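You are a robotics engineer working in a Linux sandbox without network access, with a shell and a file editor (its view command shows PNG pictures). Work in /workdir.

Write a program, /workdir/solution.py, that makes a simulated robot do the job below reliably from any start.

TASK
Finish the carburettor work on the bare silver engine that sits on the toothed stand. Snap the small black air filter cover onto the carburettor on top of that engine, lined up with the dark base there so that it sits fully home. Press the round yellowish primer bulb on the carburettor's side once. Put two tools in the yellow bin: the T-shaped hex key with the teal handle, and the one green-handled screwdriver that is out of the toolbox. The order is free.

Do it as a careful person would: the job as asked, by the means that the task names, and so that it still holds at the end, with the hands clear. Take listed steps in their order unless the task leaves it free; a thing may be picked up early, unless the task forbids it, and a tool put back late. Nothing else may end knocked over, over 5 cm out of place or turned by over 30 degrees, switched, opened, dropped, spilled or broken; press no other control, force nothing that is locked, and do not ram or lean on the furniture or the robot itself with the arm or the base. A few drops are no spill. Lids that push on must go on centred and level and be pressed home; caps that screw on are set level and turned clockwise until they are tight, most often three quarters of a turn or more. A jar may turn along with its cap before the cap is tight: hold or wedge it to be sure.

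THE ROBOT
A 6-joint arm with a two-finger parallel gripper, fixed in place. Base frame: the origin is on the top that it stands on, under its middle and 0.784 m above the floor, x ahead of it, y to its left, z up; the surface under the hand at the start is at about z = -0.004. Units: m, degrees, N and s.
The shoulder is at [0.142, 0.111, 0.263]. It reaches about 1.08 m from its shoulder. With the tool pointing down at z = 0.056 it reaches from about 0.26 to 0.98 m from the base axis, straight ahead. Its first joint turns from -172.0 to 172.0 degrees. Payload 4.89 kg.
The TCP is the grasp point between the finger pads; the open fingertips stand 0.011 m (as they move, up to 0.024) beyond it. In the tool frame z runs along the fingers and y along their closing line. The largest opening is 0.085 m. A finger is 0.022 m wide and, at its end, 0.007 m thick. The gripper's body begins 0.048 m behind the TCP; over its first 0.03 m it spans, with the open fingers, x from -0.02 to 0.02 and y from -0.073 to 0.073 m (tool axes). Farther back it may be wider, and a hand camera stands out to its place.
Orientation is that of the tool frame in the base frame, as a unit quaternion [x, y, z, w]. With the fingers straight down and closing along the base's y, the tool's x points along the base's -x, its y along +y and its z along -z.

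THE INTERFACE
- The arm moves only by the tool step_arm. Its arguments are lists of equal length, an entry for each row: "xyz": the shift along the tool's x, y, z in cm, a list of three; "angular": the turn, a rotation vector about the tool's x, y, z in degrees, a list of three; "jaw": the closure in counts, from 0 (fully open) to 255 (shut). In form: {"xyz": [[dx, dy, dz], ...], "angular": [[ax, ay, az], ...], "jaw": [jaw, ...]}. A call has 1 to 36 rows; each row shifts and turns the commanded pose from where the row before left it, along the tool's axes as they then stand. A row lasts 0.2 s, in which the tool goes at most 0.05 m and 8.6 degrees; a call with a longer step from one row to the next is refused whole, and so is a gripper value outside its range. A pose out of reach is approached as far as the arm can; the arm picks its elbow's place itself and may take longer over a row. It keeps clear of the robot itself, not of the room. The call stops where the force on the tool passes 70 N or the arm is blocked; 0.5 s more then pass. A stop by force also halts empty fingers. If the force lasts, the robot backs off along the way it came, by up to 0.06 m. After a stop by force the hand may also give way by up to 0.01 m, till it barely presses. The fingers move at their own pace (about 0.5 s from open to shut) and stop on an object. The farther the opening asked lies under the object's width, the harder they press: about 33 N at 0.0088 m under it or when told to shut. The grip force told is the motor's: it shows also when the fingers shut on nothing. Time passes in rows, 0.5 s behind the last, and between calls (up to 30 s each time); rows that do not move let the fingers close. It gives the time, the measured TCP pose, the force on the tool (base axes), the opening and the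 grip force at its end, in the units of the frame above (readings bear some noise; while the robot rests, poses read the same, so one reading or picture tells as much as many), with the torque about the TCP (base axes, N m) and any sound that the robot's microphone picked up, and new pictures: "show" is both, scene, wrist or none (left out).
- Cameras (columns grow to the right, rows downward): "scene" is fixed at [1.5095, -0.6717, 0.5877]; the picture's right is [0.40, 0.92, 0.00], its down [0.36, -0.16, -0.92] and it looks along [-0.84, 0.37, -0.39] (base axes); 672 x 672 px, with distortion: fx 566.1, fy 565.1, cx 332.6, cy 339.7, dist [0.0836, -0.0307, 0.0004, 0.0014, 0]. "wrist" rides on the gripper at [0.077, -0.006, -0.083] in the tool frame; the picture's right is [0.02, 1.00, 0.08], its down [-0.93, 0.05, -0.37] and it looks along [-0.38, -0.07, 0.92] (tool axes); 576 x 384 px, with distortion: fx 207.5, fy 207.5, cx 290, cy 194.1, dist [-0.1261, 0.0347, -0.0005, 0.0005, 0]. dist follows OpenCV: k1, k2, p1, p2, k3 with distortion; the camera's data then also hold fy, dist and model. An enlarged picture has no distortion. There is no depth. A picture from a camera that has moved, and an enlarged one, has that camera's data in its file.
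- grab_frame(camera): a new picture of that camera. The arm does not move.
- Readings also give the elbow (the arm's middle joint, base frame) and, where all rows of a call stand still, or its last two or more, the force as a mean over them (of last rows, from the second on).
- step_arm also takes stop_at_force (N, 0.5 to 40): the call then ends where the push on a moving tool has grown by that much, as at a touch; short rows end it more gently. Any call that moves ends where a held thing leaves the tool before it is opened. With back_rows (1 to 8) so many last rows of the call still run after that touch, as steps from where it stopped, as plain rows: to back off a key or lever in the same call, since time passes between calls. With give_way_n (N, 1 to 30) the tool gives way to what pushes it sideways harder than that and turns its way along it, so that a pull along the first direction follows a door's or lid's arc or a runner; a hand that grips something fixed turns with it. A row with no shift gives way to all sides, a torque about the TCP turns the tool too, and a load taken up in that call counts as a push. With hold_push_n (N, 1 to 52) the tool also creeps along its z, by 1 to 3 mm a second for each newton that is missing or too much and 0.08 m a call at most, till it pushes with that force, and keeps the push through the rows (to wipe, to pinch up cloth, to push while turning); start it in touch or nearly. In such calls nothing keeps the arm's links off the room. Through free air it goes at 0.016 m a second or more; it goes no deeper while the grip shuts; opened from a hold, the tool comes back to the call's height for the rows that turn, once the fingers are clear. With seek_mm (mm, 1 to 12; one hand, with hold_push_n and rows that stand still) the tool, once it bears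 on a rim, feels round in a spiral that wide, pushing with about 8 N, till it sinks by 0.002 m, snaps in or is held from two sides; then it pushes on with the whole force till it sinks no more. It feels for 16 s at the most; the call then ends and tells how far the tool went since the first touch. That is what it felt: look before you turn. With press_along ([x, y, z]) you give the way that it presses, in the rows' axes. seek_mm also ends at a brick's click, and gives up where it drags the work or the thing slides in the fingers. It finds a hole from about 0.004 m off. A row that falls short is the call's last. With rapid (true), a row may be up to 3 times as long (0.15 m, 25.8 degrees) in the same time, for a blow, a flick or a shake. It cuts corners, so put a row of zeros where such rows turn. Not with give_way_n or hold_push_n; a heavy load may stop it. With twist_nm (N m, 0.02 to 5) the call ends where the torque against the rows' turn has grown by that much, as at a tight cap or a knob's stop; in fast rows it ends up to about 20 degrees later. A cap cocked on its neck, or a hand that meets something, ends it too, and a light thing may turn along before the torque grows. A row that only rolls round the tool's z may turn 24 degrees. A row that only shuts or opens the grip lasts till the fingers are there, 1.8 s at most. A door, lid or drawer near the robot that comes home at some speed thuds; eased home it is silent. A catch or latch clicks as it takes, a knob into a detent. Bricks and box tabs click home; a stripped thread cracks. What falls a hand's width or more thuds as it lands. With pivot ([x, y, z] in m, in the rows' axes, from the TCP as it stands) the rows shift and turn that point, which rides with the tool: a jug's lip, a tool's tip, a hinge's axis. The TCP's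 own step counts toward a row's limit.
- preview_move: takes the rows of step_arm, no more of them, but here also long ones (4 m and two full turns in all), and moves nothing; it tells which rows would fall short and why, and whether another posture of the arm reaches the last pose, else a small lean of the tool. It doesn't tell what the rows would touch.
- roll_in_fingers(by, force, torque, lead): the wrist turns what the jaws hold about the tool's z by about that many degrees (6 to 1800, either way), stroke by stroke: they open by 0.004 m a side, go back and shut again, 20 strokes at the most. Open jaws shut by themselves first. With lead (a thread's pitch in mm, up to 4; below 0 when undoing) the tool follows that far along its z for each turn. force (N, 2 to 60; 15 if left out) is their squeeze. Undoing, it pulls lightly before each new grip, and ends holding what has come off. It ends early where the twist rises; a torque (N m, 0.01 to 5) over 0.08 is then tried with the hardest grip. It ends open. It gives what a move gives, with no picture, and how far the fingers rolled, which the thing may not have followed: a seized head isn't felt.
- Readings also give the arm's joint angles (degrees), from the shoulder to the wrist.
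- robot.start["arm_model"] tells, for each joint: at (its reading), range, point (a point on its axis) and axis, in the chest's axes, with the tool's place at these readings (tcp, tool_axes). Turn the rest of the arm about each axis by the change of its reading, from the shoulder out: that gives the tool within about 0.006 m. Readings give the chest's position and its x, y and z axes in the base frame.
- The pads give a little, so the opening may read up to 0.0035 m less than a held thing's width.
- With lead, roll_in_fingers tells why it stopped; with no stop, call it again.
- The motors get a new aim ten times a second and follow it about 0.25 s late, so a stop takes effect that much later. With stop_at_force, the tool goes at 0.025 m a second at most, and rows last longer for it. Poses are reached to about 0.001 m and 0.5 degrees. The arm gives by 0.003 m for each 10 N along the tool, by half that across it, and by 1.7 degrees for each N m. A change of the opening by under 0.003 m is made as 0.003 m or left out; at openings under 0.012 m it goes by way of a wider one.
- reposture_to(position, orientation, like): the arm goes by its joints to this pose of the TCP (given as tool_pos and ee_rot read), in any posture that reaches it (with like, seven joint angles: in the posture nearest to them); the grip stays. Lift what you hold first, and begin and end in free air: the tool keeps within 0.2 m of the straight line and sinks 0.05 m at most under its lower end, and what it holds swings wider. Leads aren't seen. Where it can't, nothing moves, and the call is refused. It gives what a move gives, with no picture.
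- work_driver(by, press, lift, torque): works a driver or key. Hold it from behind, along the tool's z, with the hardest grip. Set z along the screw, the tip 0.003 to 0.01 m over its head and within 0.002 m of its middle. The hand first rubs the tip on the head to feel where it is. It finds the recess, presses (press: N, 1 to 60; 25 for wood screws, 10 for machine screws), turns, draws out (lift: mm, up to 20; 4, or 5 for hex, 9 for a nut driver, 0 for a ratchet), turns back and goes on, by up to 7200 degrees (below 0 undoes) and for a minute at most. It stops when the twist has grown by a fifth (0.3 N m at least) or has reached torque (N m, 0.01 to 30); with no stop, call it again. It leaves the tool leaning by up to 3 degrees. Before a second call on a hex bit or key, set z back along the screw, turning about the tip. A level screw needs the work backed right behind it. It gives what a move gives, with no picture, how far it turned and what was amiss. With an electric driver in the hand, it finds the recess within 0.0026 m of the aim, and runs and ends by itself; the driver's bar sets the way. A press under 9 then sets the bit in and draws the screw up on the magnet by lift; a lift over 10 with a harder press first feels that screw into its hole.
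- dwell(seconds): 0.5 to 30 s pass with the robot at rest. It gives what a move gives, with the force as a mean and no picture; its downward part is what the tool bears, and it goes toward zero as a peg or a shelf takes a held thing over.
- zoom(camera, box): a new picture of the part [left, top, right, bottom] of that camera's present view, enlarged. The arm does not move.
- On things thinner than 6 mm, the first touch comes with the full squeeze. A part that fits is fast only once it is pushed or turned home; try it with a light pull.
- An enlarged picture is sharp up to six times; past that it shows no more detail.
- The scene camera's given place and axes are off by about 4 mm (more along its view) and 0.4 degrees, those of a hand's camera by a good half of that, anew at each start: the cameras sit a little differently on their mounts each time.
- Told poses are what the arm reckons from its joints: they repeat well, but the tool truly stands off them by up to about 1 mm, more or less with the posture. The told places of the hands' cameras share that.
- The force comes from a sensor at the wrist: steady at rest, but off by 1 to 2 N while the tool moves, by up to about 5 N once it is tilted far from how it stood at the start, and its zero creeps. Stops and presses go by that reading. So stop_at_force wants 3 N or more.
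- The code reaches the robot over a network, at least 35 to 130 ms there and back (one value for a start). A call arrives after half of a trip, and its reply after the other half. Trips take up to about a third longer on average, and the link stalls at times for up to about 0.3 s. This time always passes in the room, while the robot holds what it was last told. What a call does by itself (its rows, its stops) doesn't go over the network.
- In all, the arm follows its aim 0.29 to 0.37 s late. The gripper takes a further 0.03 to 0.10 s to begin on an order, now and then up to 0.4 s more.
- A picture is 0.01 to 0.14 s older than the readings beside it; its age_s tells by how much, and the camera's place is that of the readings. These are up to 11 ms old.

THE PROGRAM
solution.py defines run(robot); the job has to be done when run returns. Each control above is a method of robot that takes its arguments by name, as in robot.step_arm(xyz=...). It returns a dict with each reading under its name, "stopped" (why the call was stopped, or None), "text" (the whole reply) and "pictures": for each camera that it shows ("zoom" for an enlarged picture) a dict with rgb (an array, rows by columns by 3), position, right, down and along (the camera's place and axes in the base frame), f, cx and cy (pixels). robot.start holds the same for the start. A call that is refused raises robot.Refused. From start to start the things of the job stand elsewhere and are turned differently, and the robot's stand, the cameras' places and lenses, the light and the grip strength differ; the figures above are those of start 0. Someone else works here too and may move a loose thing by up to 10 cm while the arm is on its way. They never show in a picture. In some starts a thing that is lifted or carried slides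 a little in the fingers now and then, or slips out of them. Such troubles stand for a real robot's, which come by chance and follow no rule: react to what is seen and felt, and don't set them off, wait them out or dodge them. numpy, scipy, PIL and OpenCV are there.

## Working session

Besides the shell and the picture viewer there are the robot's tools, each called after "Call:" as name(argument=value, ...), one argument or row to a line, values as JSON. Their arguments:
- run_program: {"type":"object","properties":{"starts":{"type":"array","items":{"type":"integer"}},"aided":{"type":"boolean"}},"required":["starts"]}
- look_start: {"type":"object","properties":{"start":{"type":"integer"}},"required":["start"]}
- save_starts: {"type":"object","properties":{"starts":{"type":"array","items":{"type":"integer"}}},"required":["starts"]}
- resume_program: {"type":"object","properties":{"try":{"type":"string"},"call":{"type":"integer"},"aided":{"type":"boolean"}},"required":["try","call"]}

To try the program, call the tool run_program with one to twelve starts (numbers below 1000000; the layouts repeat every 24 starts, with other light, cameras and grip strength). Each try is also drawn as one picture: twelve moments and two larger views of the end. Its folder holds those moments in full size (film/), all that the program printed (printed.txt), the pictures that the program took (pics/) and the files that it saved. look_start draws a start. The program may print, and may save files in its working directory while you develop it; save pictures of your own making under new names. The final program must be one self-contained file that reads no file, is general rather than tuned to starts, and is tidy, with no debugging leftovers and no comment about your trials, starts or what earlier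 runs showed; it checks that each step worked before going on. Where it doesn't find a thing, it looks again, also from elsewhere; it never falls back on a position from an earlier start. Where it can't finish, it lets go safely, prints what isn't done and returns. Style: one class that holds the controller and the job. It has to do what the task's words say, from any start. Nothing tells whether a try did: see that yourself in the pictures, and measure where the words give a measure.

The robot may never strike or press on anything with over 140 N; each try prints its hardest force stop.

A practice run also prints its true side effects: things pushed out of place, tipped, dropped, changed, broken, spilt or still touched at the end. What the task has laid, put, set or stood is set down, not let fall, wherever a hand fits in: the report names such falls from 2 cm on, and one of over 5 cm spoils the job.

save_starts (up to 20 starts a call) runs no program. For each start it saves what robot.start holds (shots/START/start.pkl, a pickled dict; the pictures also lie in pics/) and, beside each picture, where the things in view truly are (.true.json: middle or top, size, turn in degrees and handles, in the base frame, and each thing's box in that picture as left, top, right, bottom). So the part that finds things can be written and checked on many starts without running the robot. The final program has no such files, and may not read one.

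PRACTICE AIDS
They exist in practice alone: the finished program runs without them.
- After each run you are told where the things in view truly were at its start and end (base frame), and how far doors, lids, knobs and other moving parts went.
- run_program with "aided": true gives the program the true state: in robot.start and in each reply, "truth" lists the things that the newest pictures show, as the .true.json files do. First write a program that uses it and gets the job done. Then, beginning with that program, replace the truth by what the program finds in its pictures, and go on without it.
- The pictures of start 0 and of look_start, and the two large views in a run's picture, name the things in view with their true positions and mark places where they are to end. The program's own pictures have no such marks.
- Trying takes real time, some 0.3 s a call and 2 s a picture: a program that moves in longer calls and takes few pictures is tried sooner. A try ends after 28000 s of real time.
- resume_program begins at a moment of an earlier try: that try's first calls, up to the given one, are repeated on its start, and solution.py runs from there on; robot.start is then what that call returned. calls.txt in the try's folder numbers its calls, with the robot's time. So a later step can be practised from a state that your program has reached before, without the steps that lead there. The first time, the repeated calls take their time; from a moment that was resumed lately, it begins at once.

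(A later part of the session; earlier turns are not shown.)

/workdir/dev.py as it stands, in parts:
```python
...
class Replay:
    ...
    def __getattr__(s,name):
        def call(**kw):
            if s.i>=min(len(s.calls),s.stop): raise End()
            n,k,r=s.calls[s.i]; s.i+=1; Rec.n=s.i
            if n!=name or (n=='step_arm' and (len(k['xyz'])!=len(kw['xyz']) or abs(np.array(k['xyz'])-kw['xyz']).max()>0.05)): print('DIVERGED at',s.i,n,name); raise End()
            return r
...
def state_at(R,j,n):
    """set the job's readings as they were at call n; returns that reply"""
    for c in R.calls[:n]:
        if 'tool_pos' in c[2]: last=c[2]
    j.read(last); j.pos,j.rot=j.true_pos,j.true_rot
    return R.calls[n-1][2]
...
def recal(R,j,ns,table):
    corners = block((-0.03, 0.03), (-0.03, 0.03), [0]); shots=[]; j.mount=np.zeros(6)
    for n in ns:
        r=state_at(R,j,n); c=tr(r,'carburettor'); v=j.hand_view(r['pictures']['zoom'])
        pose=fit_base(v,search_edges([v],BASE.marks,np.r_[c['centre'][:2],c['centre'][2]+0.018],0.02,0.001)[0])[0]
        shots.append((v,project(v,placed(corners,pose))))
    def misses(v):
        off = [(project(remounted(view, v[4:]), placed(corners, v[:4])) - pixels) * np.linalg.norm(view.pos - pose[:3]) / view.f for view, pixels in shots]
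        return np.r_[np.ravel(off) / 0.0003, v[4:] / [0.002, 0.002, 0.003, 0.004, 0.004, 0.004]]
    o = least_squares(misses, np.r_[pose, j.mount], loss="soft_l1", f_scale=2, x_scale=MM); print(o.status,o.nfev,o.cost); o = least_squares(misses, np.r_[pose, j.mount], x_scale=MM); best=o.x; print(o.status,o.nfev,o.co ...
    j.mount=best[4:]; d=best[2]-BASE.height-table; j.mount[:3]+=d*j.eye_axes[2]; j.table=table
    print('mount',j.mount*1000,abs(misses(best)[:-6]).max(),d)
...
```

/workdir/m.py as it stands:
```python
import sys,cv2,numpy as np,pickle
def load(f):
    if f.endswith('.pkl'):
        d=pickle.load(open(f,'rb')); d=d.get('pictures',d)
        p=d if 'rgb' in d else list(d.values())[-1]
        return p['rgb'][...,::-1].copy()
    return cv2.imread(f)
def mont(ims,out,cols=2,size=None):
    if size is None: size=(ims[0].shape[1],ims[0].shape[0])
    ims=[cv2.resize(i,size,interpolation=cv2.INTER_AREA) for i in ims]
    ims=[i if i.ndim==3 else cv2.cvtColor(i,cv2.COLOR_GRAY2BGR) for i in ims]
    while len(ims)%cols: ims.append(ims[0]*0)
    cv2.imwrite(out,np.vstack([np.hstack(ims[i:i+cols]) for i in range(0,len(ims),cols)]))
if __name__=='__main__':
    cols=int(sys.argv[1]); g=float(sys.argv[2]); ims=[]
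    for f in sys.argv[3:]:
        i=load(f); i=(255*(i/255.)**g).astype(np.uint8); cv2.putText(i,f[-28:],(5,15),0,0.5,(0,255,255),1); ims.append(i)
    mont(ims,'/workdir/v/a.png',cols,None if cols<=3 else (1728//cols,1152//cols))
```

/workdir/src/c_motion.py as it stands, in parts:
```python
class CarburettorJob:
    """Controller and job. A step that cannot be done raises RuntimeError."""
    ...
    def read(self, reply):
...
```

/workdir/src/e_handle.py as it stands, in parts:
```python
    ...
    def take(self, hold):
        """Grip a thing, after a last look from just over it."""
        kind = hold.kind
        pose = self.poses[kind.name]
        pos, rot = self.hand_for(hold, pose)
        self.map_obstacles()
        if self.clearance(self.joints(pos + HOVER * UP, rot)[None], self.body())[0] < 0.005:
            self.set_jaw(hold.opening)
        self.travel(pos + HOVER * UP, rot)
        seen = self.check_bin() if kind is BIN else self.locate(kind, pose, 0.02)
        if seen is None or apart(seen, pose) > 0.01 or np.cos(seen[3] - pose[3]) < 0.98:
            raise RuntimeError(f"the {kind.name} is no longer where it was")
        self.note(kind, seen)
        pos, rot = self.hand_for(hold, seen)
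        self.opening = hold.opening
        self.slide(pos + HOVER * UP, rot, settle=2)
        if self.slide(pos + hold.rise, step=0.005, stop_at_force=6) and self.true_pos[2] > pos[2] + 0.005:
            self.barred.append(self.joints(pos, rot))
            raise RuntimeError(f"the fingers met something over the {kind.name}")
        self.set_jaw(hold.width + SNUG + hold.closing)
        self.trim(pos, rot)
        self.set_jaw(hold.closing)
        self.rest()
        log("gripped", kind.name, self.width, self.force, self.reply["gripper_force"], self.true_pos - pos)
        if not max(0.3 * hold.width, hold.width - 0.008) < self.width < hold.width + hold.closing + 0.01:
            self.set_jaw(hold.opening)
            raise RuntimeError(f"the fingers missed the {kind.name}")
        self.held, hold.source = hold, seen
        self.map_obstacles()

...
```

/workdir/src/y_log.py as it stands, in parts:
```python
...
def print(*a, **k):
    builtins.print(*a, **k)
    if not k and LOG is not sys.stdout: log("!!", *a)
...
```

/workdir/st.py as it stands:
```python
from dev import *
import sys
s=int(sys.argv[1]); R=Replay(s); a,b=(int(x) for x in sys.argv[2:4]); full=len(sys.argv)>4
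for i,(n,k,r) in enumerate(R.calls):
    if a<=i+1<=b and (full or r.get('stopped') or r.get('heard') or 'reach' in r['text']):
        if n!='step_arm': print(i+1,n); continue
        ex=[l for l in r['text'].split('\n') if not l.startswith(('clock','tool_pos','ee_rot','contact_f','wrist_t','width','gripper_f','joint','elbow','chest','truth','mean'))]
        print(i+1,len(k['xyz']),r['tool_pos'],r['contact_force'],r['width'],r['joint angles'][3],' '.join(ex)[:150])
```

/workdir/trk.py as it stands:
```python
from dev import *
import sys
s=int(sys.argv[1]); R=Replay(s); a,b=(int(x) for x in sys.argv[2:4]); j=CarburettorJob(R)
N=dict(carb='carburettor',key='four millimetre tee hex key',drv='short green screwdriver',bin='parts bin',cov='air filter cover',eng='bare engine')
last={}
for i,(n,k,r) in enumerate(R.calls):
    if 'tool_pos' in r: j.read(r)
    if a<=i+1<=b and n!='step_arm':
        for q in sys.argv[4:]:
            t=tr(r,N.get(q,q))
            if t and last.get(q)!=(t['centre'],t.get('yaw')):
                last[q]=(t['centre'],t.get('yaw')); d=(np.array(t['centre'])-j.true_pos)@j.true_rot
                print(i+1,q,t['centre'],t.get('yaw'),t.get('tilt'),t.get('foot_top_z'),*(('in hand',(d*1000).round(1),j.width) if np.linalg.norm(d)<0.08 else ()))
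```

Call:
run_program(
  starts=[26,35,45,46,23,10,18],
  aided=true,
)

```text
start 26: the program ran to its end; ended at 433 s after 228 calls; force stops 0; side effects: none; picture: runs/025_start26/film.png
truly, at the start (base frame, m): carburettor middle [0.517, -0.13, 0.269], turned 62.0 degrees; primer bulb middle [0.525, -0.088, 0.266], slid to -0.0 (shut 0.0, open 0.006); four millimetre tee hex key middle [0.759, 0.103, 0.008], turned -86.0 degrees; parts bin middle [0.879, -0.537, 0.061], turned 31.0 degrees; short green screwdriver middle [0.971, -0.234, 0.008], turned -105.0 degrees; right carburettor screw middle [0.503, -0.103, 0.266], turned 62.0 degrees; throttle lever middle [0.493, -0.097, 0.266], turned to -0.0 degrees (shut 0.0, open 60.0); left carburettor screw middle [0.516, -0.13, 0.266], turned 62.0 degrees; choke lever middle [0.548, -0.15, 0.278], turned to 0.0 degrees (shut 0.0, open 40.0); intake block middle [0.51, -0.116, 0.241], turned 62.0 degrees; spark plug middle [0.451, -0.077, 0.189], turned 62.0 degrees; bare engine middle [0.523, -0.136, 0.205], turned 62.0 degrees; starter cup middle [0.538, -0.141, 0.201], turned to 0.0 degrees (shut 0.0, open 360.0); stop switch wire middle [0.447, -0.202, 0.211]; sprocket engine stand middle [0.52, -0.121, 0.07], turned 97.0 degrees
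truly, at the end (base frame, m): carburettor middle [0.515, -0.131, 0.269], turned 63.0 degrees; primer bulb middle [0.522, -0.089, 0.266], slid to -0.0 (shut 0.0, open 0.006); four millimetre tee hex key middle [0.881, -0.522, 0.012], turned 101.0 degrees; parts bin middle [0.875, -0.531, 0.061], turned 31.0 degrees; short green screwdriver middle [0.848, -0.515, 0.012], turned 91.0 degrees; air filter cover middle [0.517, -0.137, 0.303], turned -118.0 degrees; choke lever middle [0.546, -0.15, 0.278], turned to 0.0 degrees (shut 0.0, open 40.0); throttle lever middle [0.49, -0.098, 0.266], turned to -0.0 degrees (shut 0.0, open 60.0); intake block middle [0.508, -0.117, 0.241], turned 63.0 degrees; starter cup middle [0.538, -0.141, 0.201], turned to 0.0 degrees (shut 0.0, open 360.0); bare engine middle [0.523, -0.136, 0.205], turned 63.0 degrees; stop switch wire middle [0.448, -0.204, 0.211]; spark plug middle [0.449, -0.078, 0.189], turned 63.0 degrees; sprocket engine stand middle [0.52, -0.121, 0.07], turned 97.0 degrees
truly, parts that move: primer bulb slides from 0 (shut) to 6 (open) mm: -0 at the start, -0 to 6 on the way, -0 at the end; throttle lever turns from 0 (shut) to 60 (open) degrees: -0 at the start, -0 to -0 on the way, -0 at the end; choke lever turns from 0 (shut) to 40 (open) degrees: 0 at the start, 0 to 0 on the way, 0 at the end; starter cup turns from 0 (shut) to 360 (open) degrees: 0 at the start, 0 to 0 on the way, 0 at the end
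Trying again: the screwdriver met something on its way down.

start 35: the program ran to its end; ended at 493 s after 286 calls; force stops 0; side effects: filter cover tipped; picture: runs/025_start35/film.png
truly, at the start (base frame, m): carburettor middle [0.522, -0.199, 0.261], turned 58.0 degrees; primer bulb middle [0.533, -0.158, 0.258], slid to -0.0 (shut 0.0, open 0.006); four millimetre tee hex key middle [0.813, 0.165, 0.0], turned 179.0 degrees; parts bin middle [0.889, -0.508, 0.049], turned -23.0 degrees; short green screwdriver middle [0.914, -0.257, 0.0], turned 31.0 degrees; throttle lever middle [0.5, -0.164, 0.258], turned to -0.0 degrees (shut 0.0, open 60.0); right carburettor screw middle [0.51, -0.171, 0.258], turned 58.0 degrees; left carburettor screw middle [0.522, -0.198, 0.258], turned 58.0 degrees; choke lever middle [0.552, -0.221, 0.27], turned to 0.0 degrees (shut 0.0, open 40.0); intake block middle [0.516, -0.184, 0.233], turned 58.0 degrees; spark plug middle [0.46, -0.142, 0.182], turned 58.0 degrees; starter cup middle [0.543, -0.211, 0.194], turned to 0.0 degrees (shut 0.0, open 360.0); bare engine middle [0.529, -0.205, 0.197], turned 58.0 degrees; ignition lead middle [0.613, 0.219, 0.123]; spark plug boot middle [0.644, 0.251, 0.145], turned 113.0 degrees; spare engine spark plug middle [0.645, 0.257, 0.124], turned 113.0 degrees
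truly, at the end (base frame, m): carburettor middle [0.521, -0.2, 0.261], turned 58.0 degrees; primer bulb middle [0.531, -0.159, 0.258], slid to -0.0 (shut 0.0, open 0.006); four millimetre tee hex key middle [0.886, -0.511, 0.004], turned -83.0 degrees; parts bin middle [0.886, -0.479, 0.049], turned -22.0 degrees; short green screwdriver middle [0.835, -0.514, 0.004], turned 99.0 degrees; air filter cover middle [0.666, -0.473, 0.005], turned -127.0 degrees; starter cup middle [0.543, -0.211, 0.194], turned to 0.0 degrees (shut 0.0, open 360.0); choke lever middle [0.551, -0.222, 0.27], turned to 0.0 degrees (shut 0.0, open 40.0); stop switch wire middle [0.449, -0.268, 0.204]; bare engine middle [0.528, -0.205, 0.197], turned 59.0 degrees; sprocket engine stand middle [0.527, -0.19, 0.062], turned 93.0 degrees; intake block middle [0.515, -0.185, 0.233], turned 59.0 degrees; slotted cylinder cover middle [0.33, -0.462, 0.018], turned 71.0 degrees; oily cotton rag middle [0.734, -0.122, 0.006]; engine cover middle [0.248, -0.554, 0.094], turned 35.0 degrees; teal screwdriver middle [0.34, -0.747, 0.069], turned -60.0 degrees
truly, parts that move: primer bulb slides from 0 (shut) to 6 (open) mm: -0 at the start, -0 to 6 on the way, -0 at the end; throttle lever turns from 0 (shut) to 60 (open) degrees: -0 at the start, -0 to -0 on the way, -0 at the end; choke lever turns from 0 (shut) to 40 (open) degrees: 0 at the start, 0 to 0 on the way, 0 at the end; starter cup turns from 0 (shut) to 360 (open) degrees: 0 at the start, 0 to 0 on the way, 0 at the end
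Trying again: the air filter cover cannot be moved from where it is.
Trying again: the air filter cover slipped out of the fingers.
Trying again: the air filter cover is no longer where it was.
Trying again: the air filter cover is no longer where it was.
Trying again: the air filter cover is no longer where it was.
Trying again: the air filter cover is no longer where it was.
Not done: snapping the air filter cover on.

start 45: the program ran to its end; ended at 375 s after 219 calls; force stops 0; side effects: none; picture: runs/025_start45/film.png
truly, at the start (base frame, m): carburettor middle [0.478, -0.271, 0.269], turned 48.0 degrees; primer bulb middle [0.496, -0.233, 0.266], slid to -0.0 (shut 0.0, open 0.006); four millimetre tee hex key middle [0.768, -0.031, 0.009], turned 171.0 degrees; parts bin middle [0.749, -0.719, 0.063], turned -54.0 degrees; short green screwdriver middle [0.678, -0.344, 0.008], turned -139.0 degrees; spark plug boot middle [0.103, -0.607, 0.161], turned 25.0 degrees; engine cover middle [0.147, -0.574, 0.102], turned 25.0 degrees; ignition lead middle [0.067, -0.58, 0.142]; red stop wire middle [0.063, -0.563, 0.126]; stop switch wire middle [0.394, -0.325, 0.212]; red engine middle [0.126, -0.575, 0.062], turned 25.0 degrees; choke lever middle [0.504, -0.298, 0.278], turned to 0.0 degrees (shut 0.0, open 40.0); throttle lever middle [0.463, -0.233, 0.266], turned to -0.0 degrees (shut 0.0, open 60.0); intake block middle [0.475, -0.256, 0.241], turned 48.0 degrees; spark plug socket middle [0.229, -0.754, 0.08], turned -103.0 degrees; slotted cylinder cover middle [0.234, -0.489, 0.026], turned 65.0 degrees
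truly, at the end (base frame, m): carburettor middle [0.478, -0.272, 0.269], turned 49.0 degrees; primer bulb middle [0.496, -0.233, 0.266], slid to -0.0 (shut 0.0, open 0.006); four millimetre tee hex key middle [0.748, -0.739, 0.013], turned -113.0 degrees; parts bin middle [0.751, -0.719, 0.063], turned -53.0 degrees; short green screwdriver middle [0.712, -0.74, 0.012], turned 66.0 degrees; air filter cover middle [0.479, -0.278, 0.303], turned -133.0 degrees; choke lever middle [0.504, -0.299, 0.278], turned to 0.0 degrees (shut 0.0, open 40.0); throttle lever middle [0.463, -0.234, 0.266], turned to -0.0 degrees (shut 0.0, open 60.0); intake block middle [0.475, -0.257, 0.241], turned 49.0 degrees; starter cup middle [0.497, -0.287, 0.202], turned to 0.0 degrees (shut 0.0, open 360.0); bare engine middle [0.483, -0.278, 0.205], turned 49.0 degrees; stop switch wire middle [0.394, -0.326, 0.212]; spark plug middle [0.426, -0.205, 0.19], turned 49.0 degrees; sprocket engine stand middle [0.484, -0.263, 0.07], turned 83.0 degrees
truly, parts that move: primer bulb slides from 0 (shut) to 6 (open) mm: -0 at the start, -0 to 6 on the way, -0 at the end; choke lever turns from 0 (shut) to 40 (open) degrees: 0 at the start, 0 to 0 on the way, 0 at the end; throttle lever turns from 0 (shut) to 60 (open) degrees: -0 at the start, -0 to -0 on the way, -0 at the end; starter cup turns from 0 (shut) to 360 (open) degrees: 0 at the start, 0 to 0 on the way, 0 at the end; red pliers handle turns from 0 (shut) to 32 (open) degrees: 0 at the start, 0 to 0 on the way, 0 at the end

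start 46: the program ran to its end; ended at 421 s after 251 calls; force stops 0; side effects: parts bin was pushed out of place; picture: runs/025_start46/film.png
truly, at the start (base frame, m): carburettor middle [0.482, -0.22, 0.268], turned 54.0 degrees; primer bulb middle [0.496, -0.18, 0.264], slid to -0.0 (shut 0.0, open 0.006); four millimetre tee hex key middle [0.739, 0.027, 0.007], turned -10.0 degrees; parts bin middle [0.846, -0.695, 0.065], turned -57.0 degrees; short green screwdriver middle [0.877, -0.215, 0.006], turned -24.0 degrees; choke lever middle [0.51, -0.245, 0.277], turned to 0.0 degrees (shut 0.0, open 40.0); left carburettor screw middle [0.482, -0.22, 0.264], turned 54.0 degrees; right carburettor screw middle [0.472, -0.192, 0.264], turned 54.0 degrees; throttle lever middle [0.463, -0.184, 0.264], turned to -0.0 degrees (shut 0.0, open 60.0); stop switch wire middle [0.403, -0.283, 0.21]; intake block middle [0.477, -0.206, 0.239], turned 54.0 degrees; starter cup middle [0.502, -0.235, 0.2], turned to -0.0 degrees (shut 0.0, open 360.0); bare engine middle [0.488, -0.227, 0.203], turned 54.0 degrees; spark plug middle [0.424, -0.159, 0.188], turned 54.0 degrees; sprocket engine stand middle [0.487, -0.212, 0.068], turned 89.0 degrees; air filter cover middle [0.341, -0.371, 0.012], turned 84.0 degrees
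truly, at the end (base frame, m): carburettor middle [0.481, -0.221, 0.268], turned 54.0 degrees; primer bulb middle [0.494, -0.181, 0.264], slid to -0.0 (shut 0.0, open 0.006); parts bin middle [0.713, -0.533, 0.065], turned -59.0 degrees; air filter cover middle [0.482, -0.227, 0.302], turned -126.0 degrees; choke lever middle [0.509, -0.245, 0.277], turned to 0.0 degrees (shut 0.0, open 40.0); right carburettor screw middle [0.472, -0.193, 0.264], turned 54.0 degrees; throttle lever middle [0.462, -0.185, 0.264], turned to -0.0 degrees (shut 0.0, open 60.0); intake block middle [0.477, -0.206, 0.239], turned 54.0 degrees; starter cup middle [0.502, -0.234, 0.2], turned to 0.0 degrees (shut 0.0, open 360.0); stop switch wire middle [0.403, -0.283, 0.21]; bare engine middle [0.488, -0.227, 0.203], turned 54.0 degrees; spark plug middle [0.424, -0.16, 0.188], turned 54.0 degrees; sprocket engine stand middle [0.487, -0.212, 0.068], turned 89.0 degrees
truly, parts that move: primer bulb slides from 0 (shut) to 6 (open) mm: -0 at the start, -0 to 6 on the way, -0 at the end; choke lever turns from 0 (shut) to 40 (open) degrees: 0 at the start, 0 to 0 on the way, 0 at the end; throttle lever turns from 0 (shut) to 60 (open) degrees: -0 at the start, -0 to -0 on the way, -0 at the end; starter cup turns from 0 (shut) to 360 (open) degrees: -0 at the start, -0 to -0 on the way, 0 at the end; red pliers handle turns from 0 (shut) to 32 (open) degrees: 0 at the start, 0 to 0 on the way, 0 at the end
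Trying again: the yellow bin cannot be moved from where it is.
Trying again: the yellow bin cannot be moved from where it is.
Trying again: the yellow bin cannot be moved from where it is.
Trying again: the yellow bin cannot be moved from where it is.
Trying again: the yellow bin cannot be moved from where it is.
Trying again: the yellow bin cannot be moved from where it is.
Not done: putting the bin back.

start 23: the program ran to its end; ended at 490 s after 267 calls; force stops 0; side effects: parts bin was pushed out of place; parts bin hangs over the edge; picture: runs/025_start23/film.png
truly, at the start (base frame, m): carburettor middle [0.111, -0.767, 0.268], turned 94.0 degrees; primer bulb middle [0.095, -0.728, 0.264], slid to -0.0 (shut 0.0, open 0.006); four millimetre tee hex key middle [0.188, -0.262, 0.007], turned 65.0 degrees; parts bin middle [0.647, -0.835, 0.066], turned 89.0 degrees; short green screwdriver middle [0.379, -0.488, 0.007], turned 89.0 degrees; right carburettor screw middle [0.085, -0.752, 0.265], turned 94.0 degrees; throttle lever middle [0.073, -0.751, 0.264], turned to -0.0 degrees (shut 0.0, open 60.0); choke lever middle [0.148, -0.768, 0.277], turned to 0.0 degrees (shut 0.0, open 40.0); left carburettor screw middle [0.11, -0.767, 0.265], turned 94.0 degrees; intake block middle [0.098, -0.759, 0.239], turned 94.0 degrees; starter cup middle [0.135, -0.765, 0.2], turned to 0.0 degrees (shut 0.0, open 360.0); spark plug boot middle [-0.052, -0.331, 0.152], turned 149.0 degrees; bare engine middle [0.12, -0.768, 0.204], turned 94.0 degrees; ignition lead middle [-0.059, -0.374, 0.129]; spark plug middle [0.027, -0.757, 0.188], turned 94.0 degrees
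truly, at the end (base frame, m): carburettor middle [0.11, -0.769, 0.268], turned 94.0 degrees; parts bin middle [0.626, -0.614, 0.066], turned 89.0 degrees; stop switch wire middle [0.091, -0.866, 0.21]; left carburettor screw middle [0.11, -0.768, 0.265], turned 94.0 degrees; throttle lever middle [0.072, -0.753, 0.264], turned to -0.0 degrees (shut 0.0, open 60.0); intake block middle [0.098, -0.76, 0.239], turned 94.0 degrees; bare engine middle [0.119, -0.769, 0.204], turned 94.0 degrees; spark plug middle [0.027, -0.758, 0.188], turned 94.0 degrees; starter cup middle [0.135, -0.765, 0.2], turned to 0.0 degrees (shut 0.0, open 360.0); sprocket engine stand middle [0.109, -0.757, 0.068], turned 129.0 degrees; air filter cover middle [0.078, -0.983, 0.012], turned 124.0 degrees; slotted cylinder cover middle [0.099, -1.093, 0.024], turned 112.0 degrees; engine cover middle [0.095, -1.215, 0.101], turned 71.0 degrees; red engine middle [0.082, -1.231, 0.061], turned 71.0 degrees
truly, parts that move: primer bulb slides from 0 (shut) to 6 (open) mm: -0 at the start, -0 to 6 on the way, -0 at the end; throttle lever turns from 0 (shut) to 60 (open) degrees: -0 at the start, -0 to -0 on the way, -0 at the end; choke lever turns from 0 (shut) to 40 (open) degrees: 0 at the start, 0 to 0 on the way, 0 at the end; starter cup turns from 0 (shut) to 360 (open) degrees: 0 at the start, 0 to 0 on the way, 0 at the end
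Trying again: the yellow bin is no longer where it was.
Trying again: the yellow bin cannot be moved from where it is.
Trying again: the yellow bin cannot be moved from where it is.
Trying again: the yellow bin cannot be moved from where it is.
Trying again: the yellow bin cannot be moved from where it is.
Trying again: the yellow bin cannot be moved from where it is.
Trying again: the yellow bin cannot be moved from where it is.
Trying again: the air filter cover cannot be moved from where it is.
Trying again: the air filter cover cannot be moved from where it is.
Trying again: the air filter cover cannot be moved from where it is.
Trying again: the air filter cover cannot be moved from where it is.
Trying again: the air filter cover cannot be moved from where it is.
Trying again: the air filter cover cannot be moved from where it is.
Not done: putting the bin back.
Not done: snapping the air filter cover on.

start 10: the program ran to its end; ended at 346 s after 165 calls; force stops 0; side effects: none; picture: runs/025_start10/film.png
truly, at the start (base frame, m): carburettor middle [0.419, -0.61, 0.268], turned -122.0 degrees; primer bulb middle [0.408, -0.651, 0.264], slid to -0.0 (shut 0.0, open 0.006); four millimetre tee hex key middle [0.174, -1.061, 0.007], turned -55.0 degrees; parts bin middle [0.068, -0.503, 0.057], turned -7.0 degrees; short green screwdriver middle [0.183, -0.482, 0.007], turned -99.0 degrees
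truly, at the end (base frame, m): carburettor middle [0.421, -0.61, 0.268], turned -122.0 degrees; primer bulb middle [0.41, -0.651, 0.264], slid to -0.0 (shut 0.0, open 0.006); parts bin middle [0.068, -0.503, 0.057], turned -7.0 degrees; short green screwdriver middle [0.066, -0.522, 0.02], turned -46.0 degrees; air filter cover middle [0.419, -0.604, 0.302], turned 58.0 degrees; choke lever middle [0.391, -0.588, 0.277], turned to 0.0 degrees (shut 0.0, open 40.0); throttle lever middle [0.442, -0.645, 0.264], turned to -0.0 degrees (shut 0.0, open 60.0); intake block middle [0.426, -0.625, 0.239], turned -122.0 degrees; starter cup middle [0.398, -0.598, 0.2], turned to -0.0 degrees (shut 0.0, open 360.0); stop switch wire middle [0.493, -0.542, 0.21]; bare engine middle [0.413, -0.604, 0.204], turned -122.0 degrees; spark plug middle [0.481, -0.667, 0.188], turned -122.0 degrees; sprocket engine stand middle [0.414, -0.619, 0.068], turned -87.0 degrees
truly, parts that move: primer bulb slides from 0 (shut) to 6 (open) mm: -0 at the start, -0 to 6 on the way, -0 at the end; choke lever turns from 0 (shut) to 40 (open) degrees: 0 at the start, 0 to 0 on the way, 0 at the end; starter cup turns from 0 (shut) to 360 (open) degrees: 0 at the start, 0 to 0 on the way, -0 at the end; throttle lever turns from 0 (shut) to 60 (open) degrees: -0 at the start, -0 to -0 on the way, -0 at the end

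start 18: the program ran to its end; ended at 258 s after 160 calls; force stops 0; side effects: none; picture: runs/025_start18/film.png
truly, at the start (base frame, m): carburettor middle [0.35, -0.81, 0.262], turned -130.0 degrees; primer bulb middle [0.334, -0.849, 0.258], slid to -0.0 (shut 0.0, open 0.006); four millimetre tee hex key middle [0.033, -1.108, 0.001], turned -108.0 degrees; parts bin middle [0.1, -0.329, 0.05], turned 83.0 degrees; short green screwdriver middle [0.145, -0.731, 0.001], turned -143.0 degrees
truly, at the end (base frame, m): carburettor middle [0.352, -0.81, 0.262], turned -130.0 degrees; primer bulb middle [0.335, -0.849, 0.258], slid to -0.0 (shut 0.0, open 0.006); four millimetre tee hex key middle [0.033, -1.108, 0.001], turned -108.0 degrees; parts bin middle [0.1, -0.329, 0.05], turned 83.0 degrees; short green screwdriver middle [0.106, -0.346, 0.004], turned -157.0 degrees; air filter cover middle [0.351, -0.804, 0.296], turned 50.0 degrees; choke lever middle [0.326, -0.784, 0.271], turned to 0.0 degrees (shut 0.0, open 40.0); intake block middle [0.355, -0.825, 0.233], turned -129.0 degrees; starter cup middle [0.331, -0.795, 0.194], turned to -0.0 degrees (shut 0.0, open 360.0); bare engine middle [0.345, -0.803, 0.197], turned -129.0 degrees; stop switch wire middle [0.433, -0.753, 0.204]; sprocket engine stand middle [0.345, -0.819, 0.062], turned -95.0 degrees; oily cotton rag middle [0.13, -0.856, 0.007]
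truly, parts that move: primer bulb slides from 0 (shut) to 6 (open) mm: -0 at the start, -0 to 6 on the way, -0 at the end; choke lever turns from 0 (shut) to 40 (open) degrees: 0 at the start, 0 to 0 on the way, 0 at the end; starter cup turns from 0 (shut) to 360 (open) degrees: 0 at the start, 0 to 0 on the way, -0 at the end; red pliers handle turns from 0 (shut) to 32 (open) degrees: 0 at the start, 0 to 0 on the way, 0 at the end; throttle lever turns from 0 (shut) to 60 (open) degrees: -0 at the start, -0 to -0 on the way, -0 at the end; teal pliers handle turns from 0 (shut) to 32 (open) degrees: -0 at the start, -0 to -0 on the way, -0 at the end
Trying again: the hex key cannot be moved from where it is.
Trying again: the hex key cannot be moved from where it is.
Trying again: the hex key cannot be moved from where it is.
Trying again: the hex key cannot be moved from where it is.
Trying again: the hex key cannot be moved from where it is.
Trying again: the hex key cannot be moved from where it is.
Not done: putting the hex key into the bin.
```

```bash
cd /workdir && grep -vE "base|push" runs/025_start35/log.txt | cut -c1-200 | tail -32; python trk.py 35 180 300 cov; python st.py 35 190 260
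```

```text
[226] air filter cover [ 0.4902 -0.2763 -0.0077  4.002 ] 0.3347 1
[231] air filter cover [ 0.6667 -0.2961 -0.0077  0.9178] 1.7019 1
[231] plan air filter cover inf None
[231] shift air filter cover [-0.     -0.0111  0.0235] 0.377 [-0.2454  0.1878 -0.9511] by [ 0.   -0.18  0.  ] 0.6774
[233] air filter cover [ 0.6684 -0.2972 -0.0077  0.9152] 0.9088 1
[241] gripped air filter cover 0.0547 [0.79 0.98 0.9 ] 42.3 [ 0.0005 -0.     -0.0002]
[250] put down air filter cover [ 0.0011  0.0004 -0.0002] [-0.6   2.89  5.81]
[259] air filter cover [ 0.6668 -0.4772 -0.008   0.9197] 1.0628 1
[259] plan air filter cover inf None
[259] shift air filter cover [-0.     -0.008   0.0211] 0.0 [ 0.  0. -1.] by [-0.0283 -0.0283  0.    ] -0.29
[261] air filter cover [ 0.6682 -0.4775 -0.008   0.9163] 0.7603 1
[261] air filter cover [ 0.6733 -0.4751 -0.008   0.9095] 0.7697 1
[261] !! Trying again: the air filter cover is no longer where it was.
[267] air filter cover [ 0.6668 -0.477  -0.008   0.9216] 1.058 1
[267] plan air filter cover inf None
[267] shift air filter cover [-0.     -0.008   0.0211] 0.0 [ 0.  0. -1.] by [-0.0283 -0.0283  0.    ] -0.29
[269] air filter cover [ 0.6706 -0.4789 -0.008   0.9212] 0.6428 1
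[269] air filter cover [ 0.6754 -0.477  -0.008   0.9296] 0.7116 1
[269] !! Trying again: the air filter cover is no longer where it was.
[275] air filter cover [ 0.6667 -0.4773 -0.008   0.9218] 1.0782 1
[275] plan air filter cover inf None
[275] shift air filter cover [-0.     -0.008   0.0211] 0.0 [ 0.  0. -1.] by [-0.0283 -0.0283  0.    ] -0.29
[277] air filter cover [ 0.6683 -0.4774 -0.008   0.9197] 0.6679 1
[277] air filter cover [ 0.6734 -0.475  -0.008   0.9109] 0.7879 1
[277] !! Trying again: the air filter cover is no longer where it was.
[283] air filter cover [ 0.667  -0.477  -0.008   0.9238] 1.0676 1
[283] plan air filter cover inf None
[283] shift air filter cover [-0.     -0.008   0.0211] 0.0 [ 0.  0. -1.] by [-0.0283 -0.0283  0.    ] -0.29
[285] air filter cover [ 0.6682 -0.4775 -0.008   0.9151] 0.7204 1
[285] air filter cover [ 0.6734 -0.4751 -0.008   0.9107] 0.8083 1
[285] !! Trying again: the air filter cover is no longer where it was.
[286] !! Not done: snapping the air filter cover on.
195 cov [0.39, -0.355, 0.005] 96.0 0 [-0.008, 0.019]
218 cov [0.609, -0.287, 0.337] -130.0 7 [0.319, 0.355] in hand [-21.    0.4  16.5] 0.0496
223 cov [0.667, -0.294, 0.005] -128.0 180 [-0.008, 0.019]
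256 cov [0.666, -0.473, 0.005] -127.0 180 [-0.008, 0.019]
219 8 [0.5146, -0.2038, 0.3305] [1.4, 1.1, 0.9] 0.0 106.3 heard: thud, thud stopped in row 7: the held thing left the tool; the commanded pose is now the measured one
```

```bash
cd /workdir && grep -vE "base|push" runs/025_start35/log.txt | cut -c1-200 | tail -50 | head -19; python st.py 35 208 219 full; python - <<'E'
from dev import *
R=Replay(35); ims=[]
for i,c in enumerate(R.calls):
    if c[0]=='zoom' and 195<i+1<262: im=cv2.resize(c[2]['pictures']['zoom']['rgb'][...,::-1],(440,400)); im=(255*(im/255)**0.6).astype(np.uint8); cv2.putText(im,str(i+1),(5,20),0,0.7,(0,255,255),2); ims.append(im)
mont(ims[:8],'v/a.png',4)
E
```

```text
[168] screwdriver [ 0.6816 -0.5076  0.0105  1.7189] 1.1574 1.0
[172] bin [ 0.7295 -0.4824 -0.0077  5.8951] [0.152  0.2236 0.1218] 0.6976
[172] astray [-0.1639  0.0157  0.      0.0078]
[172] shift yellow bin [-0.073   0.      0.1193] 0.0 [ 0. -0. -1.] by [ 0.1521 -0.0032  0.    ] 1.4535
[174] check bin 79 0.7089 0.9241
[182] gripped yellow bin 0.0032 [1.07 0.4  0.75] 38.5 [0.0004 0.0001 0.0001]
[193] bin [ 0.8825 -0.4857 -0.0077  5.8958] [0.1521 0.2236 0.1218] 0.6939
[193] astray [-0.0109  0.0124  0.      0.0084]
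[198] air filter cover [ 0.3909 -0.355  -0.0077  1.6757] 1.244 1
[198] plan air filter cover inf None
[198] !! Trying again: the air filter cover cannot be moved from where it is.
[204] air filter cover [ 0.3909 -0.355  -0.0077  1.6754] 1.2564 1
[204] plan air filter cover 0.7751 (np.float64(0.7750836172367006), array([ 0.    , -0.008 ,  0.0211]), array([-0.,  0., -1.]))
[206] air filter cover [ 0.3914 -0.356  -0.0077  1.6707] 1.323 1
[214] gripped air filter cover 0.057 [0.63 1.08 0.97] 42.9 [-0.      0.0003 -0.0001]
[219] !! Trying again: the air filter cover slipped out of the fingers.
[226] air filter cover [ 0.4515 -0.2496 -0.0077  1.2178] 0.1883 1
[226] air filter cover [ 0.5838 -0.2413 -0.0077  4.1227] 0.3143 1
[226] air filter cover [ 0.4902 -0.2763 -0.0077  4.002 ] 0.3347 1
208 16 [0.397, -0.357, 0.0116] [-0.1, 0.0, 0.9] 0.071 125.9 
209 1 [0.397, -0.357, 0.0116] [0.1, 0.1, 0.7] 0.0624 125.9 
210 4 [0.397, -0.357, 0.0116] [0.1, 0.1, 0.8] 0.0624 125.9 
211 4 [0.3998, -0.355, 0.0132] [0.2, 0.2, 0.2] 0.0624 125.9 
212 4 [0.3998, -0.355, 0.0132] [0.2, 0.4, -0.1] 0.0624 125.9 
213 1 [0.3993, -0.3549, 0.0133] [1.0, 0.8, 1.0] 0.057 125.9 
214 2 [0.3993, -0.3549, 0.0133] [0.6, 0.9, 0.8] 0.057 125.9 
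215 4 [0.3987, -0.3553, 0.083] [0.3, 0.9, 0.3] 0.057 125.2 
216 36 [0.5645, -0.2948, 0.378] [0.1, 0.1, 0.9] 0.0496 88.1 
217 7 [0.5927, -0.2738, 0.3535] [-0.3, 0.6, -0.2] 0.0496 88.2 
218 zoom
219 8 [0.5146, -0.2038, 0.3305] [1.4, 1.1, 0.9] 0.0 106.3 heard: thud, thud stopped in row 7: the held thing left the tool; the commanded pose is now the measured one
```

View /workdir/v/a.png

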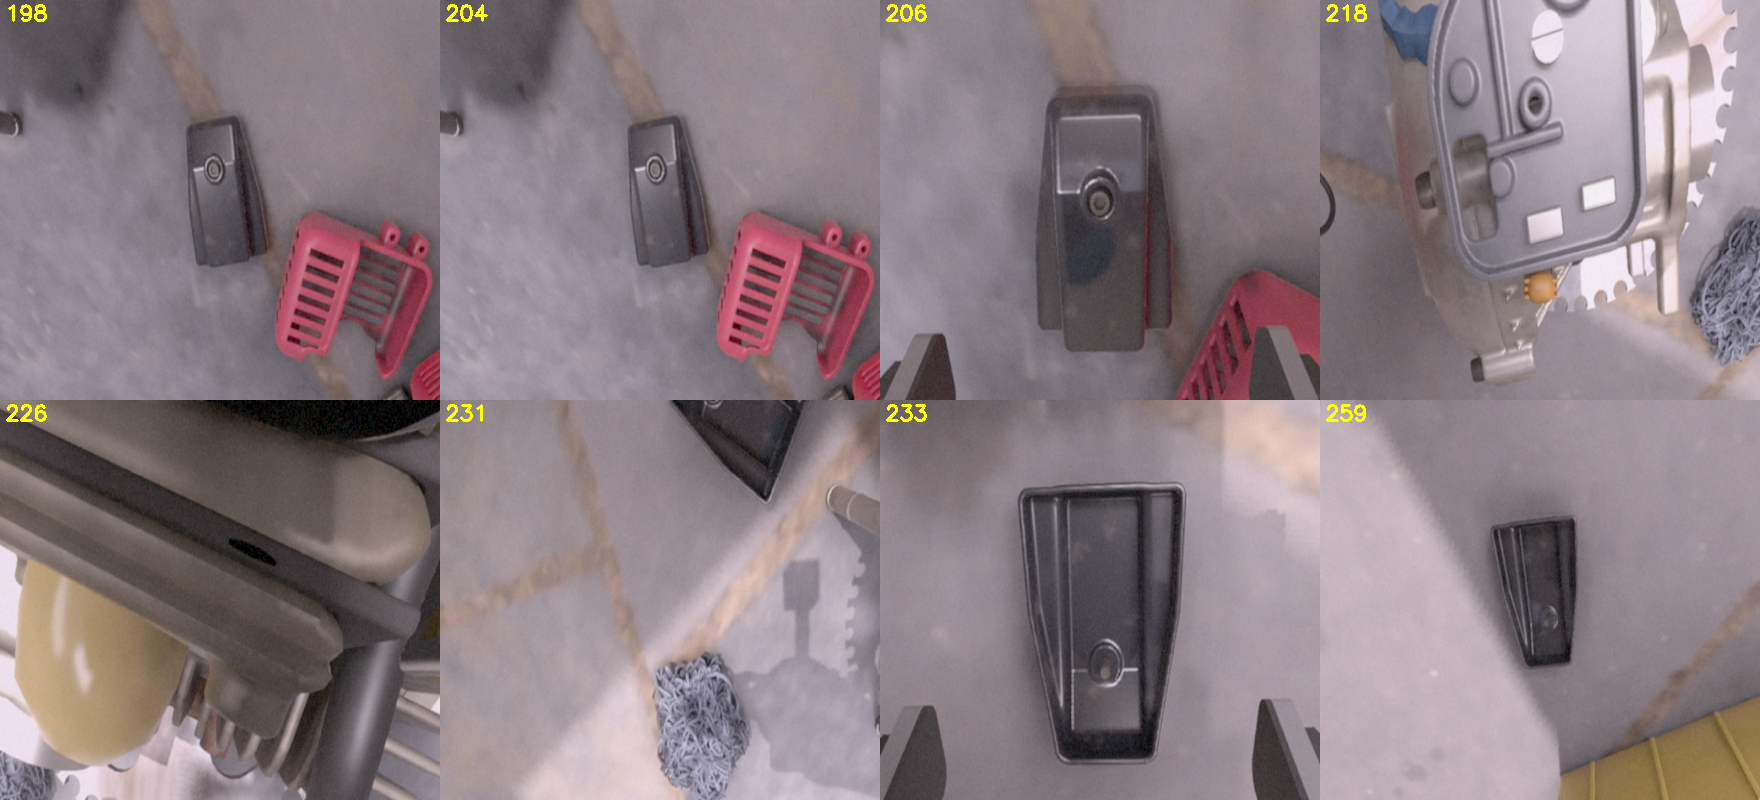

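```bash
cd /workdir && cat > slips.py <<'E'
from dev import *
import re,sys
NM={'four millimetre tee hex key':'key','short green screwdriver':'drv','air filter cover':'cov','parts bin':'bin'}
for f in sorted(glob.glob(f'runs/{sys.argv[1]}_start*/rec.pkl')):
    run,s=re.findall(r'(\d+)_start(\d+)',f)[0]
    R=Replay(s,run); j=CarburettorJob(R); ep={}; last={}; near={}; o=[]; clock=0
    for i,(n,k,r) in enumerate(R.calls):
        if 'tool_pos' in r:
            j.read(r); clock=r['clock']
            for nm,c in last.items():
                if np.linalg.norm(c-j.true_pos)<(0.16 if nm=='parts bin' else 0.1): near[nm]=True
            if 'left the tool' in r['text']: o.append(f'OUT@{i+1}')
        for t in r.get('truth') or []:
            nm=t['name']; c=np.array(t.get('centre',[0,0,0]))
            if n=='step_arm': continue
            if nm in last and np.linalg.norm(last[nm]-c)>0.012 and not near.get(nm): o.append(f'MOVED {nm}@{i+1} {(c-last[nm]).round(3)}')
            last[nm]=c
            d=(c-j.true_pos)@j.true_rot
            if nm in NM and nm!='parts bin' and np.linalg.norm(d)<0.09 and j.reply['gripper_force']>15 and j.width>0.002:
                e=ep.setdefault(NM[nm],[]); x=(int(d[0]*1000),int(d[2]*1000),round(j.width*1000,1))
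                if not e or abs(np.subtract(x,e[-1])).max()>2: e.append(x)
    print(run,s,ep,o)
E
python slips.py '0[12][589012]' 2>&1 | sed 's/np.float64//g' | cut -c1-260
```

```text
015 16 {'key': [(-17, 15, 20.0)], 'drv': [(-35, 22, 18.8)]} []
018 0 {'key': [(27, 23, 4.5)], 'drv': [(-34, 8, 18.9)], 'cov': [(-9, 10, 55.5)]} ['MOVED spark plug boot@153 [-0.572 -0.757  0.007]']
018 1 {'key': [(29, 18, 4.4)], 'drv': [(-33, 16, 18.9)], 'cov': [(10, 8, 56.4)]} ['MOVED spark plug boot@28 [ 0.388  0.866 -0.007]', 'MOVED ignition lead@30 [ 0.4    0.815 -0.011]', 'MOVED spark plug boot@122 [-0.388 -0.866  0.007]']
018 2 {'key': [(-19, 16, 4.3)], 'drv': [(-19, 19, 4.3)], 'cov': [(-6, 8, 56.4)]} ['MOVED ignition lead@18 [ 0.393  0.819 -0.011]', 'MOVED spark plug boot@24 [ 0.38   0.87  -0.007]']
018 3 {'key': [(24, 30, 4.4)], 'drv': [(35, 24, 16.7)], 'cov': [(10, 7, 56.3)]} ['MOVED spark plug boot@59 [ 0.174 -0.933 -0.007]', 'MOVED ignition lead@59 [ 0.134 -0.899 -0.011]', 'MOVED spark plug boot@121 [-0.174  0.933  0.007]']
018 4 {'key': [(33, 15, 4.3)], 'drv': [(-31, 16, 18.8)], 'cov': [(21, 10, 51.9)]} ['MOVED spark plug boot@18 [-0.412 -0.855  0.008]', 'MOVED spark plug boot@59 [ 0.412  0.855 -0.008]']
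018 5 {'key': [(-28, 17, 4.3)], 'drv': [(-36, 6, 18.8)], 'cov': [(10, 12, 56.0), (11, 8, 56.0)]} ['MOVED spark plug boot@67 [ 0.15  -0.937 -0.008]', 'MOVED ignition lead@67 [ 0.112 -0.901 -0.011]', 'MOVED spark plug boot@128 [-0.15   0.937  0.008]']
019 0 {'key': [(26, 29, 4.5)], 'drv': [(-19, 22, 3.9)], 'cov': [(-9, 10, 55.2)]} ['MOVED spark plug boot@125 [-0.572 -0.757  0.007]']
019 2 {'key': [(-28, 16, 4.3)], 'cov': [(-9, 10, 55.1)]} ['MOVED ignition lead@18 [ 0.393  0.819 -0.011]', 'MOVED spark plug boot@24 [ 0.38   0.87  -0.007]']
019 4 {'key': [(29, 25, 4.3)], 'drv': [(-34, 11, 18.8)], 'cov': [(18, 17, 51.3)]} ['MOVED spark plug boot@18 [-0.412 -0.855  0.008]', 'MOVED spark plug boot@59 [ 0.412  0.855 -0.008]', 'MOVED spark plug boot@126 [-0.412 -0.855  0.008]', 'MOVED ignition lead@12
019 6 {'key': [(27, 23, 4.4)], 'drv': [(34, 20, 16.6)], 'cov': [(10, 6, 56.2)]} ['MOVED spark plug boot@58 [ 0.552  0.772 -0.008]', 'MOVED ignition lead@58 [ 0.554  0.72  -0.011]', 'MOVED spark plug boot@116 [-0.552 -0.772  0.008]']
019 7 {'key': [(30, 23, 4.4)], 'drv': [(32, 22, 17.2)], 'cov': [(13, 8, 55.2)]} ['MOVED spark plug boot@26 [ 0.474  0.823 -0.008]', 'MOVED ignition lead@26 [ 0.481  0.77  -0.011]', 'MOVED spark plug boot@123 [-0.474 -0.823  0.008]']
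019 8 {'key': [(31, 17, 4.3)], 'drv': [(36, 20, 17.3)], 'cov': [(17, 9, 52.4)]} ['MOVED spark plug boot@26 [-0.191  0.93   0.007]', 'MOVED ignition lead@26 [-0.15   0.896  0.012]', 'MOVED spark plug boot@67 [ 0.191 -0.93  -0.007]', 'MOVED ignition lead@67 [ 0.
020 10 {} []
020 11 {'key': [(30, 16, 4.4)], 'cov': [(-16, 6, 54.0)]} ['MOVED spark plug boot@26 [ 0.434  0.845 -0.007]', 'MOVED ignition lead@26 [ 0.443  0.792 -0.011]', 'MOVED spark plug boot@218 [-0.434 -0.845  0.007]']
020 12 {'key': [(-27, 12, 4.1)], 'drv': [(34, 16, 18.7)], 'cov': [(14, 8, 54.5)]} ['MOVED spark plug boot@56 [ 0.273 -0.909 -0.007]', 'MOVED ignition lead@56 [ 0.229 -0.879 -0.011]', 'MOVED spark plug boot@118 [-0.273  0.909  0.007]']
020 13 {'key': [(-29, 16, 19.9), (-29, 13, 19.9)], 'drv': [(-35, 12, 18.7)], 'cov': [(25, 11, 48.8)]} ['MOVED spark plug boot@63 [ 0.798 -0.516 -0.007]']
020 14 {'key': [(-25, 14, 4.3)], 'drv': [(-33, 4, 18.7)], 'cov': [(12, 15, 54.0)]} ['MOVED spark plug boot@18 [ 0.441  0.841 -0.007]', 'MOVED spark plug boot@131 [-0.441 -0.841  0.007]']
020 15 {'key': [(-15, 22, 4.0)], 'drv': [(-34, 9, 18.8)], 'cov': [(10, 5, 56.4)]} ['MOVED spark plug boot@67 [ 0.333 -0.889 -0.008]', 'MOVED ignition lead@67 [ 0.289 -0.861 -0.011]', 'MOVED spark plug boot@130 [-0.333  0.889  0.008]']
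020 16 {'key': [(30, 16, 4.4)], 'drv': [(-35, 14, 18.8)], 'cov': [(9, 6, 56.8)]} []
020 9 {'key': [(30, 13, 4.3)], 'drv': [(-36, 10, 18.7)], 'cov': [(-8, 10, 56.9)]} ['MOVED spark plug boot@26 [-0.455 -0.834  0.007]', 'MOVED spark plug boot@65 [ 0.455  0.834 -0.007]', 'MOVED spark plug boot@138 [-0.455 -0.834  0.007]']
021 17 {'key': [(21, 31, 4.4)], 'drv': [(35, 16, 18.8)]} ['MOVED ignition lead@65 [ 0.159 -0.895 -0.011]']
021 19 {'key': [(32, 20, 3.9)], 'drv': [(-38, 11, 18.9)]} ['MOVED spark plug boot@66 [ 0.199 -0.928 -0.007]', 'MOVED ignition lead@66 [ 0.159 -0.894 -0.012]', 'MOVED spark plug boot@126 [-0.199  0.928  0.007]']
021 20 {'key': [(29, 18, 4.0)], 'drv': [(32, 16, 18.8)]} []
021 21 {'cov': [(-7, 6, 55.8)]} ['MOVED spark plug boot@1113 [-0.572 -0.758  0.008]']
021 22 {'cov': [(-12, 8, 55.2)]} ['MOVED spark plug boot@18 [ 0.496  0.809 -0.008]', 'MOVED spark plug boot@1119 [-0.496 -0.809  0.008]']
022 22 {} []
025 10 {'key': [(16, 36, 4.4)], 'drv': [(-20, 17, 4.4)], 'cov': [(6, 8, 56.8)]} []
025 18 {'drv': [(35, 17, 18.9)], 'cov': [(6, 7, 56.7)]} ['MOVED ignition lead@56 [-0.551 -0.722 -0.012]', 'MOVED spark plug boot@56 [-0.547 -0.775 -0.007]', 'MOVED spark plug boot@128 [0.547 0.775 0.007]']
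025 23 {'key': [(-29, 16, 4.6)], 'drv': [(-20, 17, 4.2)]} []
025 26 {'key': [(31, 17, 4.3)], 'drv': [(-35, 15, 16.7)], 'cov': [(-8, 9, 55.5)]} ['MOVED spark plug boot@26 [-0.38  -0.87   0.007]', 'MOVED ignition lead@30 [-0.393 -0.819  0.011]', 'MOVED spark plug boot@66 [ 0.38   0.87  -0.007]', 'MOVED ignition lead@66 [ 
025 35 {'key': [(31, 14, 4.5)], 'drv': [(-35, 15, 18.9)], 'cov': [(-20, 16, 49.6)]} ['MOVED spark plug boot@26 [-0.434 -0.845  0.007]', 'MOVED spark plug boot@67 [ 0.434  0.845 -0.007]', 'MOVED spark plug boot@77 [-0.434 -0.845  0.007]', 'MOVED spark plug boot
025 45 {'key': [(30, 15, 4.4)], 'drv': [(-35, 23, 16.4)], 'cov': [(-8, 8, 55.9)]} ['MOVED spark plug boot@59 [ 0.572  0.758 -0.008]', 'MOVED ignition lead@59 [ 0.573  0.705 -0.011]', 'MOVED spark plug boot@71 [-0.572 -0.758  0.008]', 'MOVED spark plug boot@101
025 46 {'key': [(20, 20, 4.0)], 'drv': [(-34, 14, 18.7)], 'cov': [(-16, 13, 53.3)]} ['MOVED spark plug boot@26 [ 0.496  0.809 -0.008]', 'MOVED ignition lead@26 [ 0.502  0.757 -0.011]']
```

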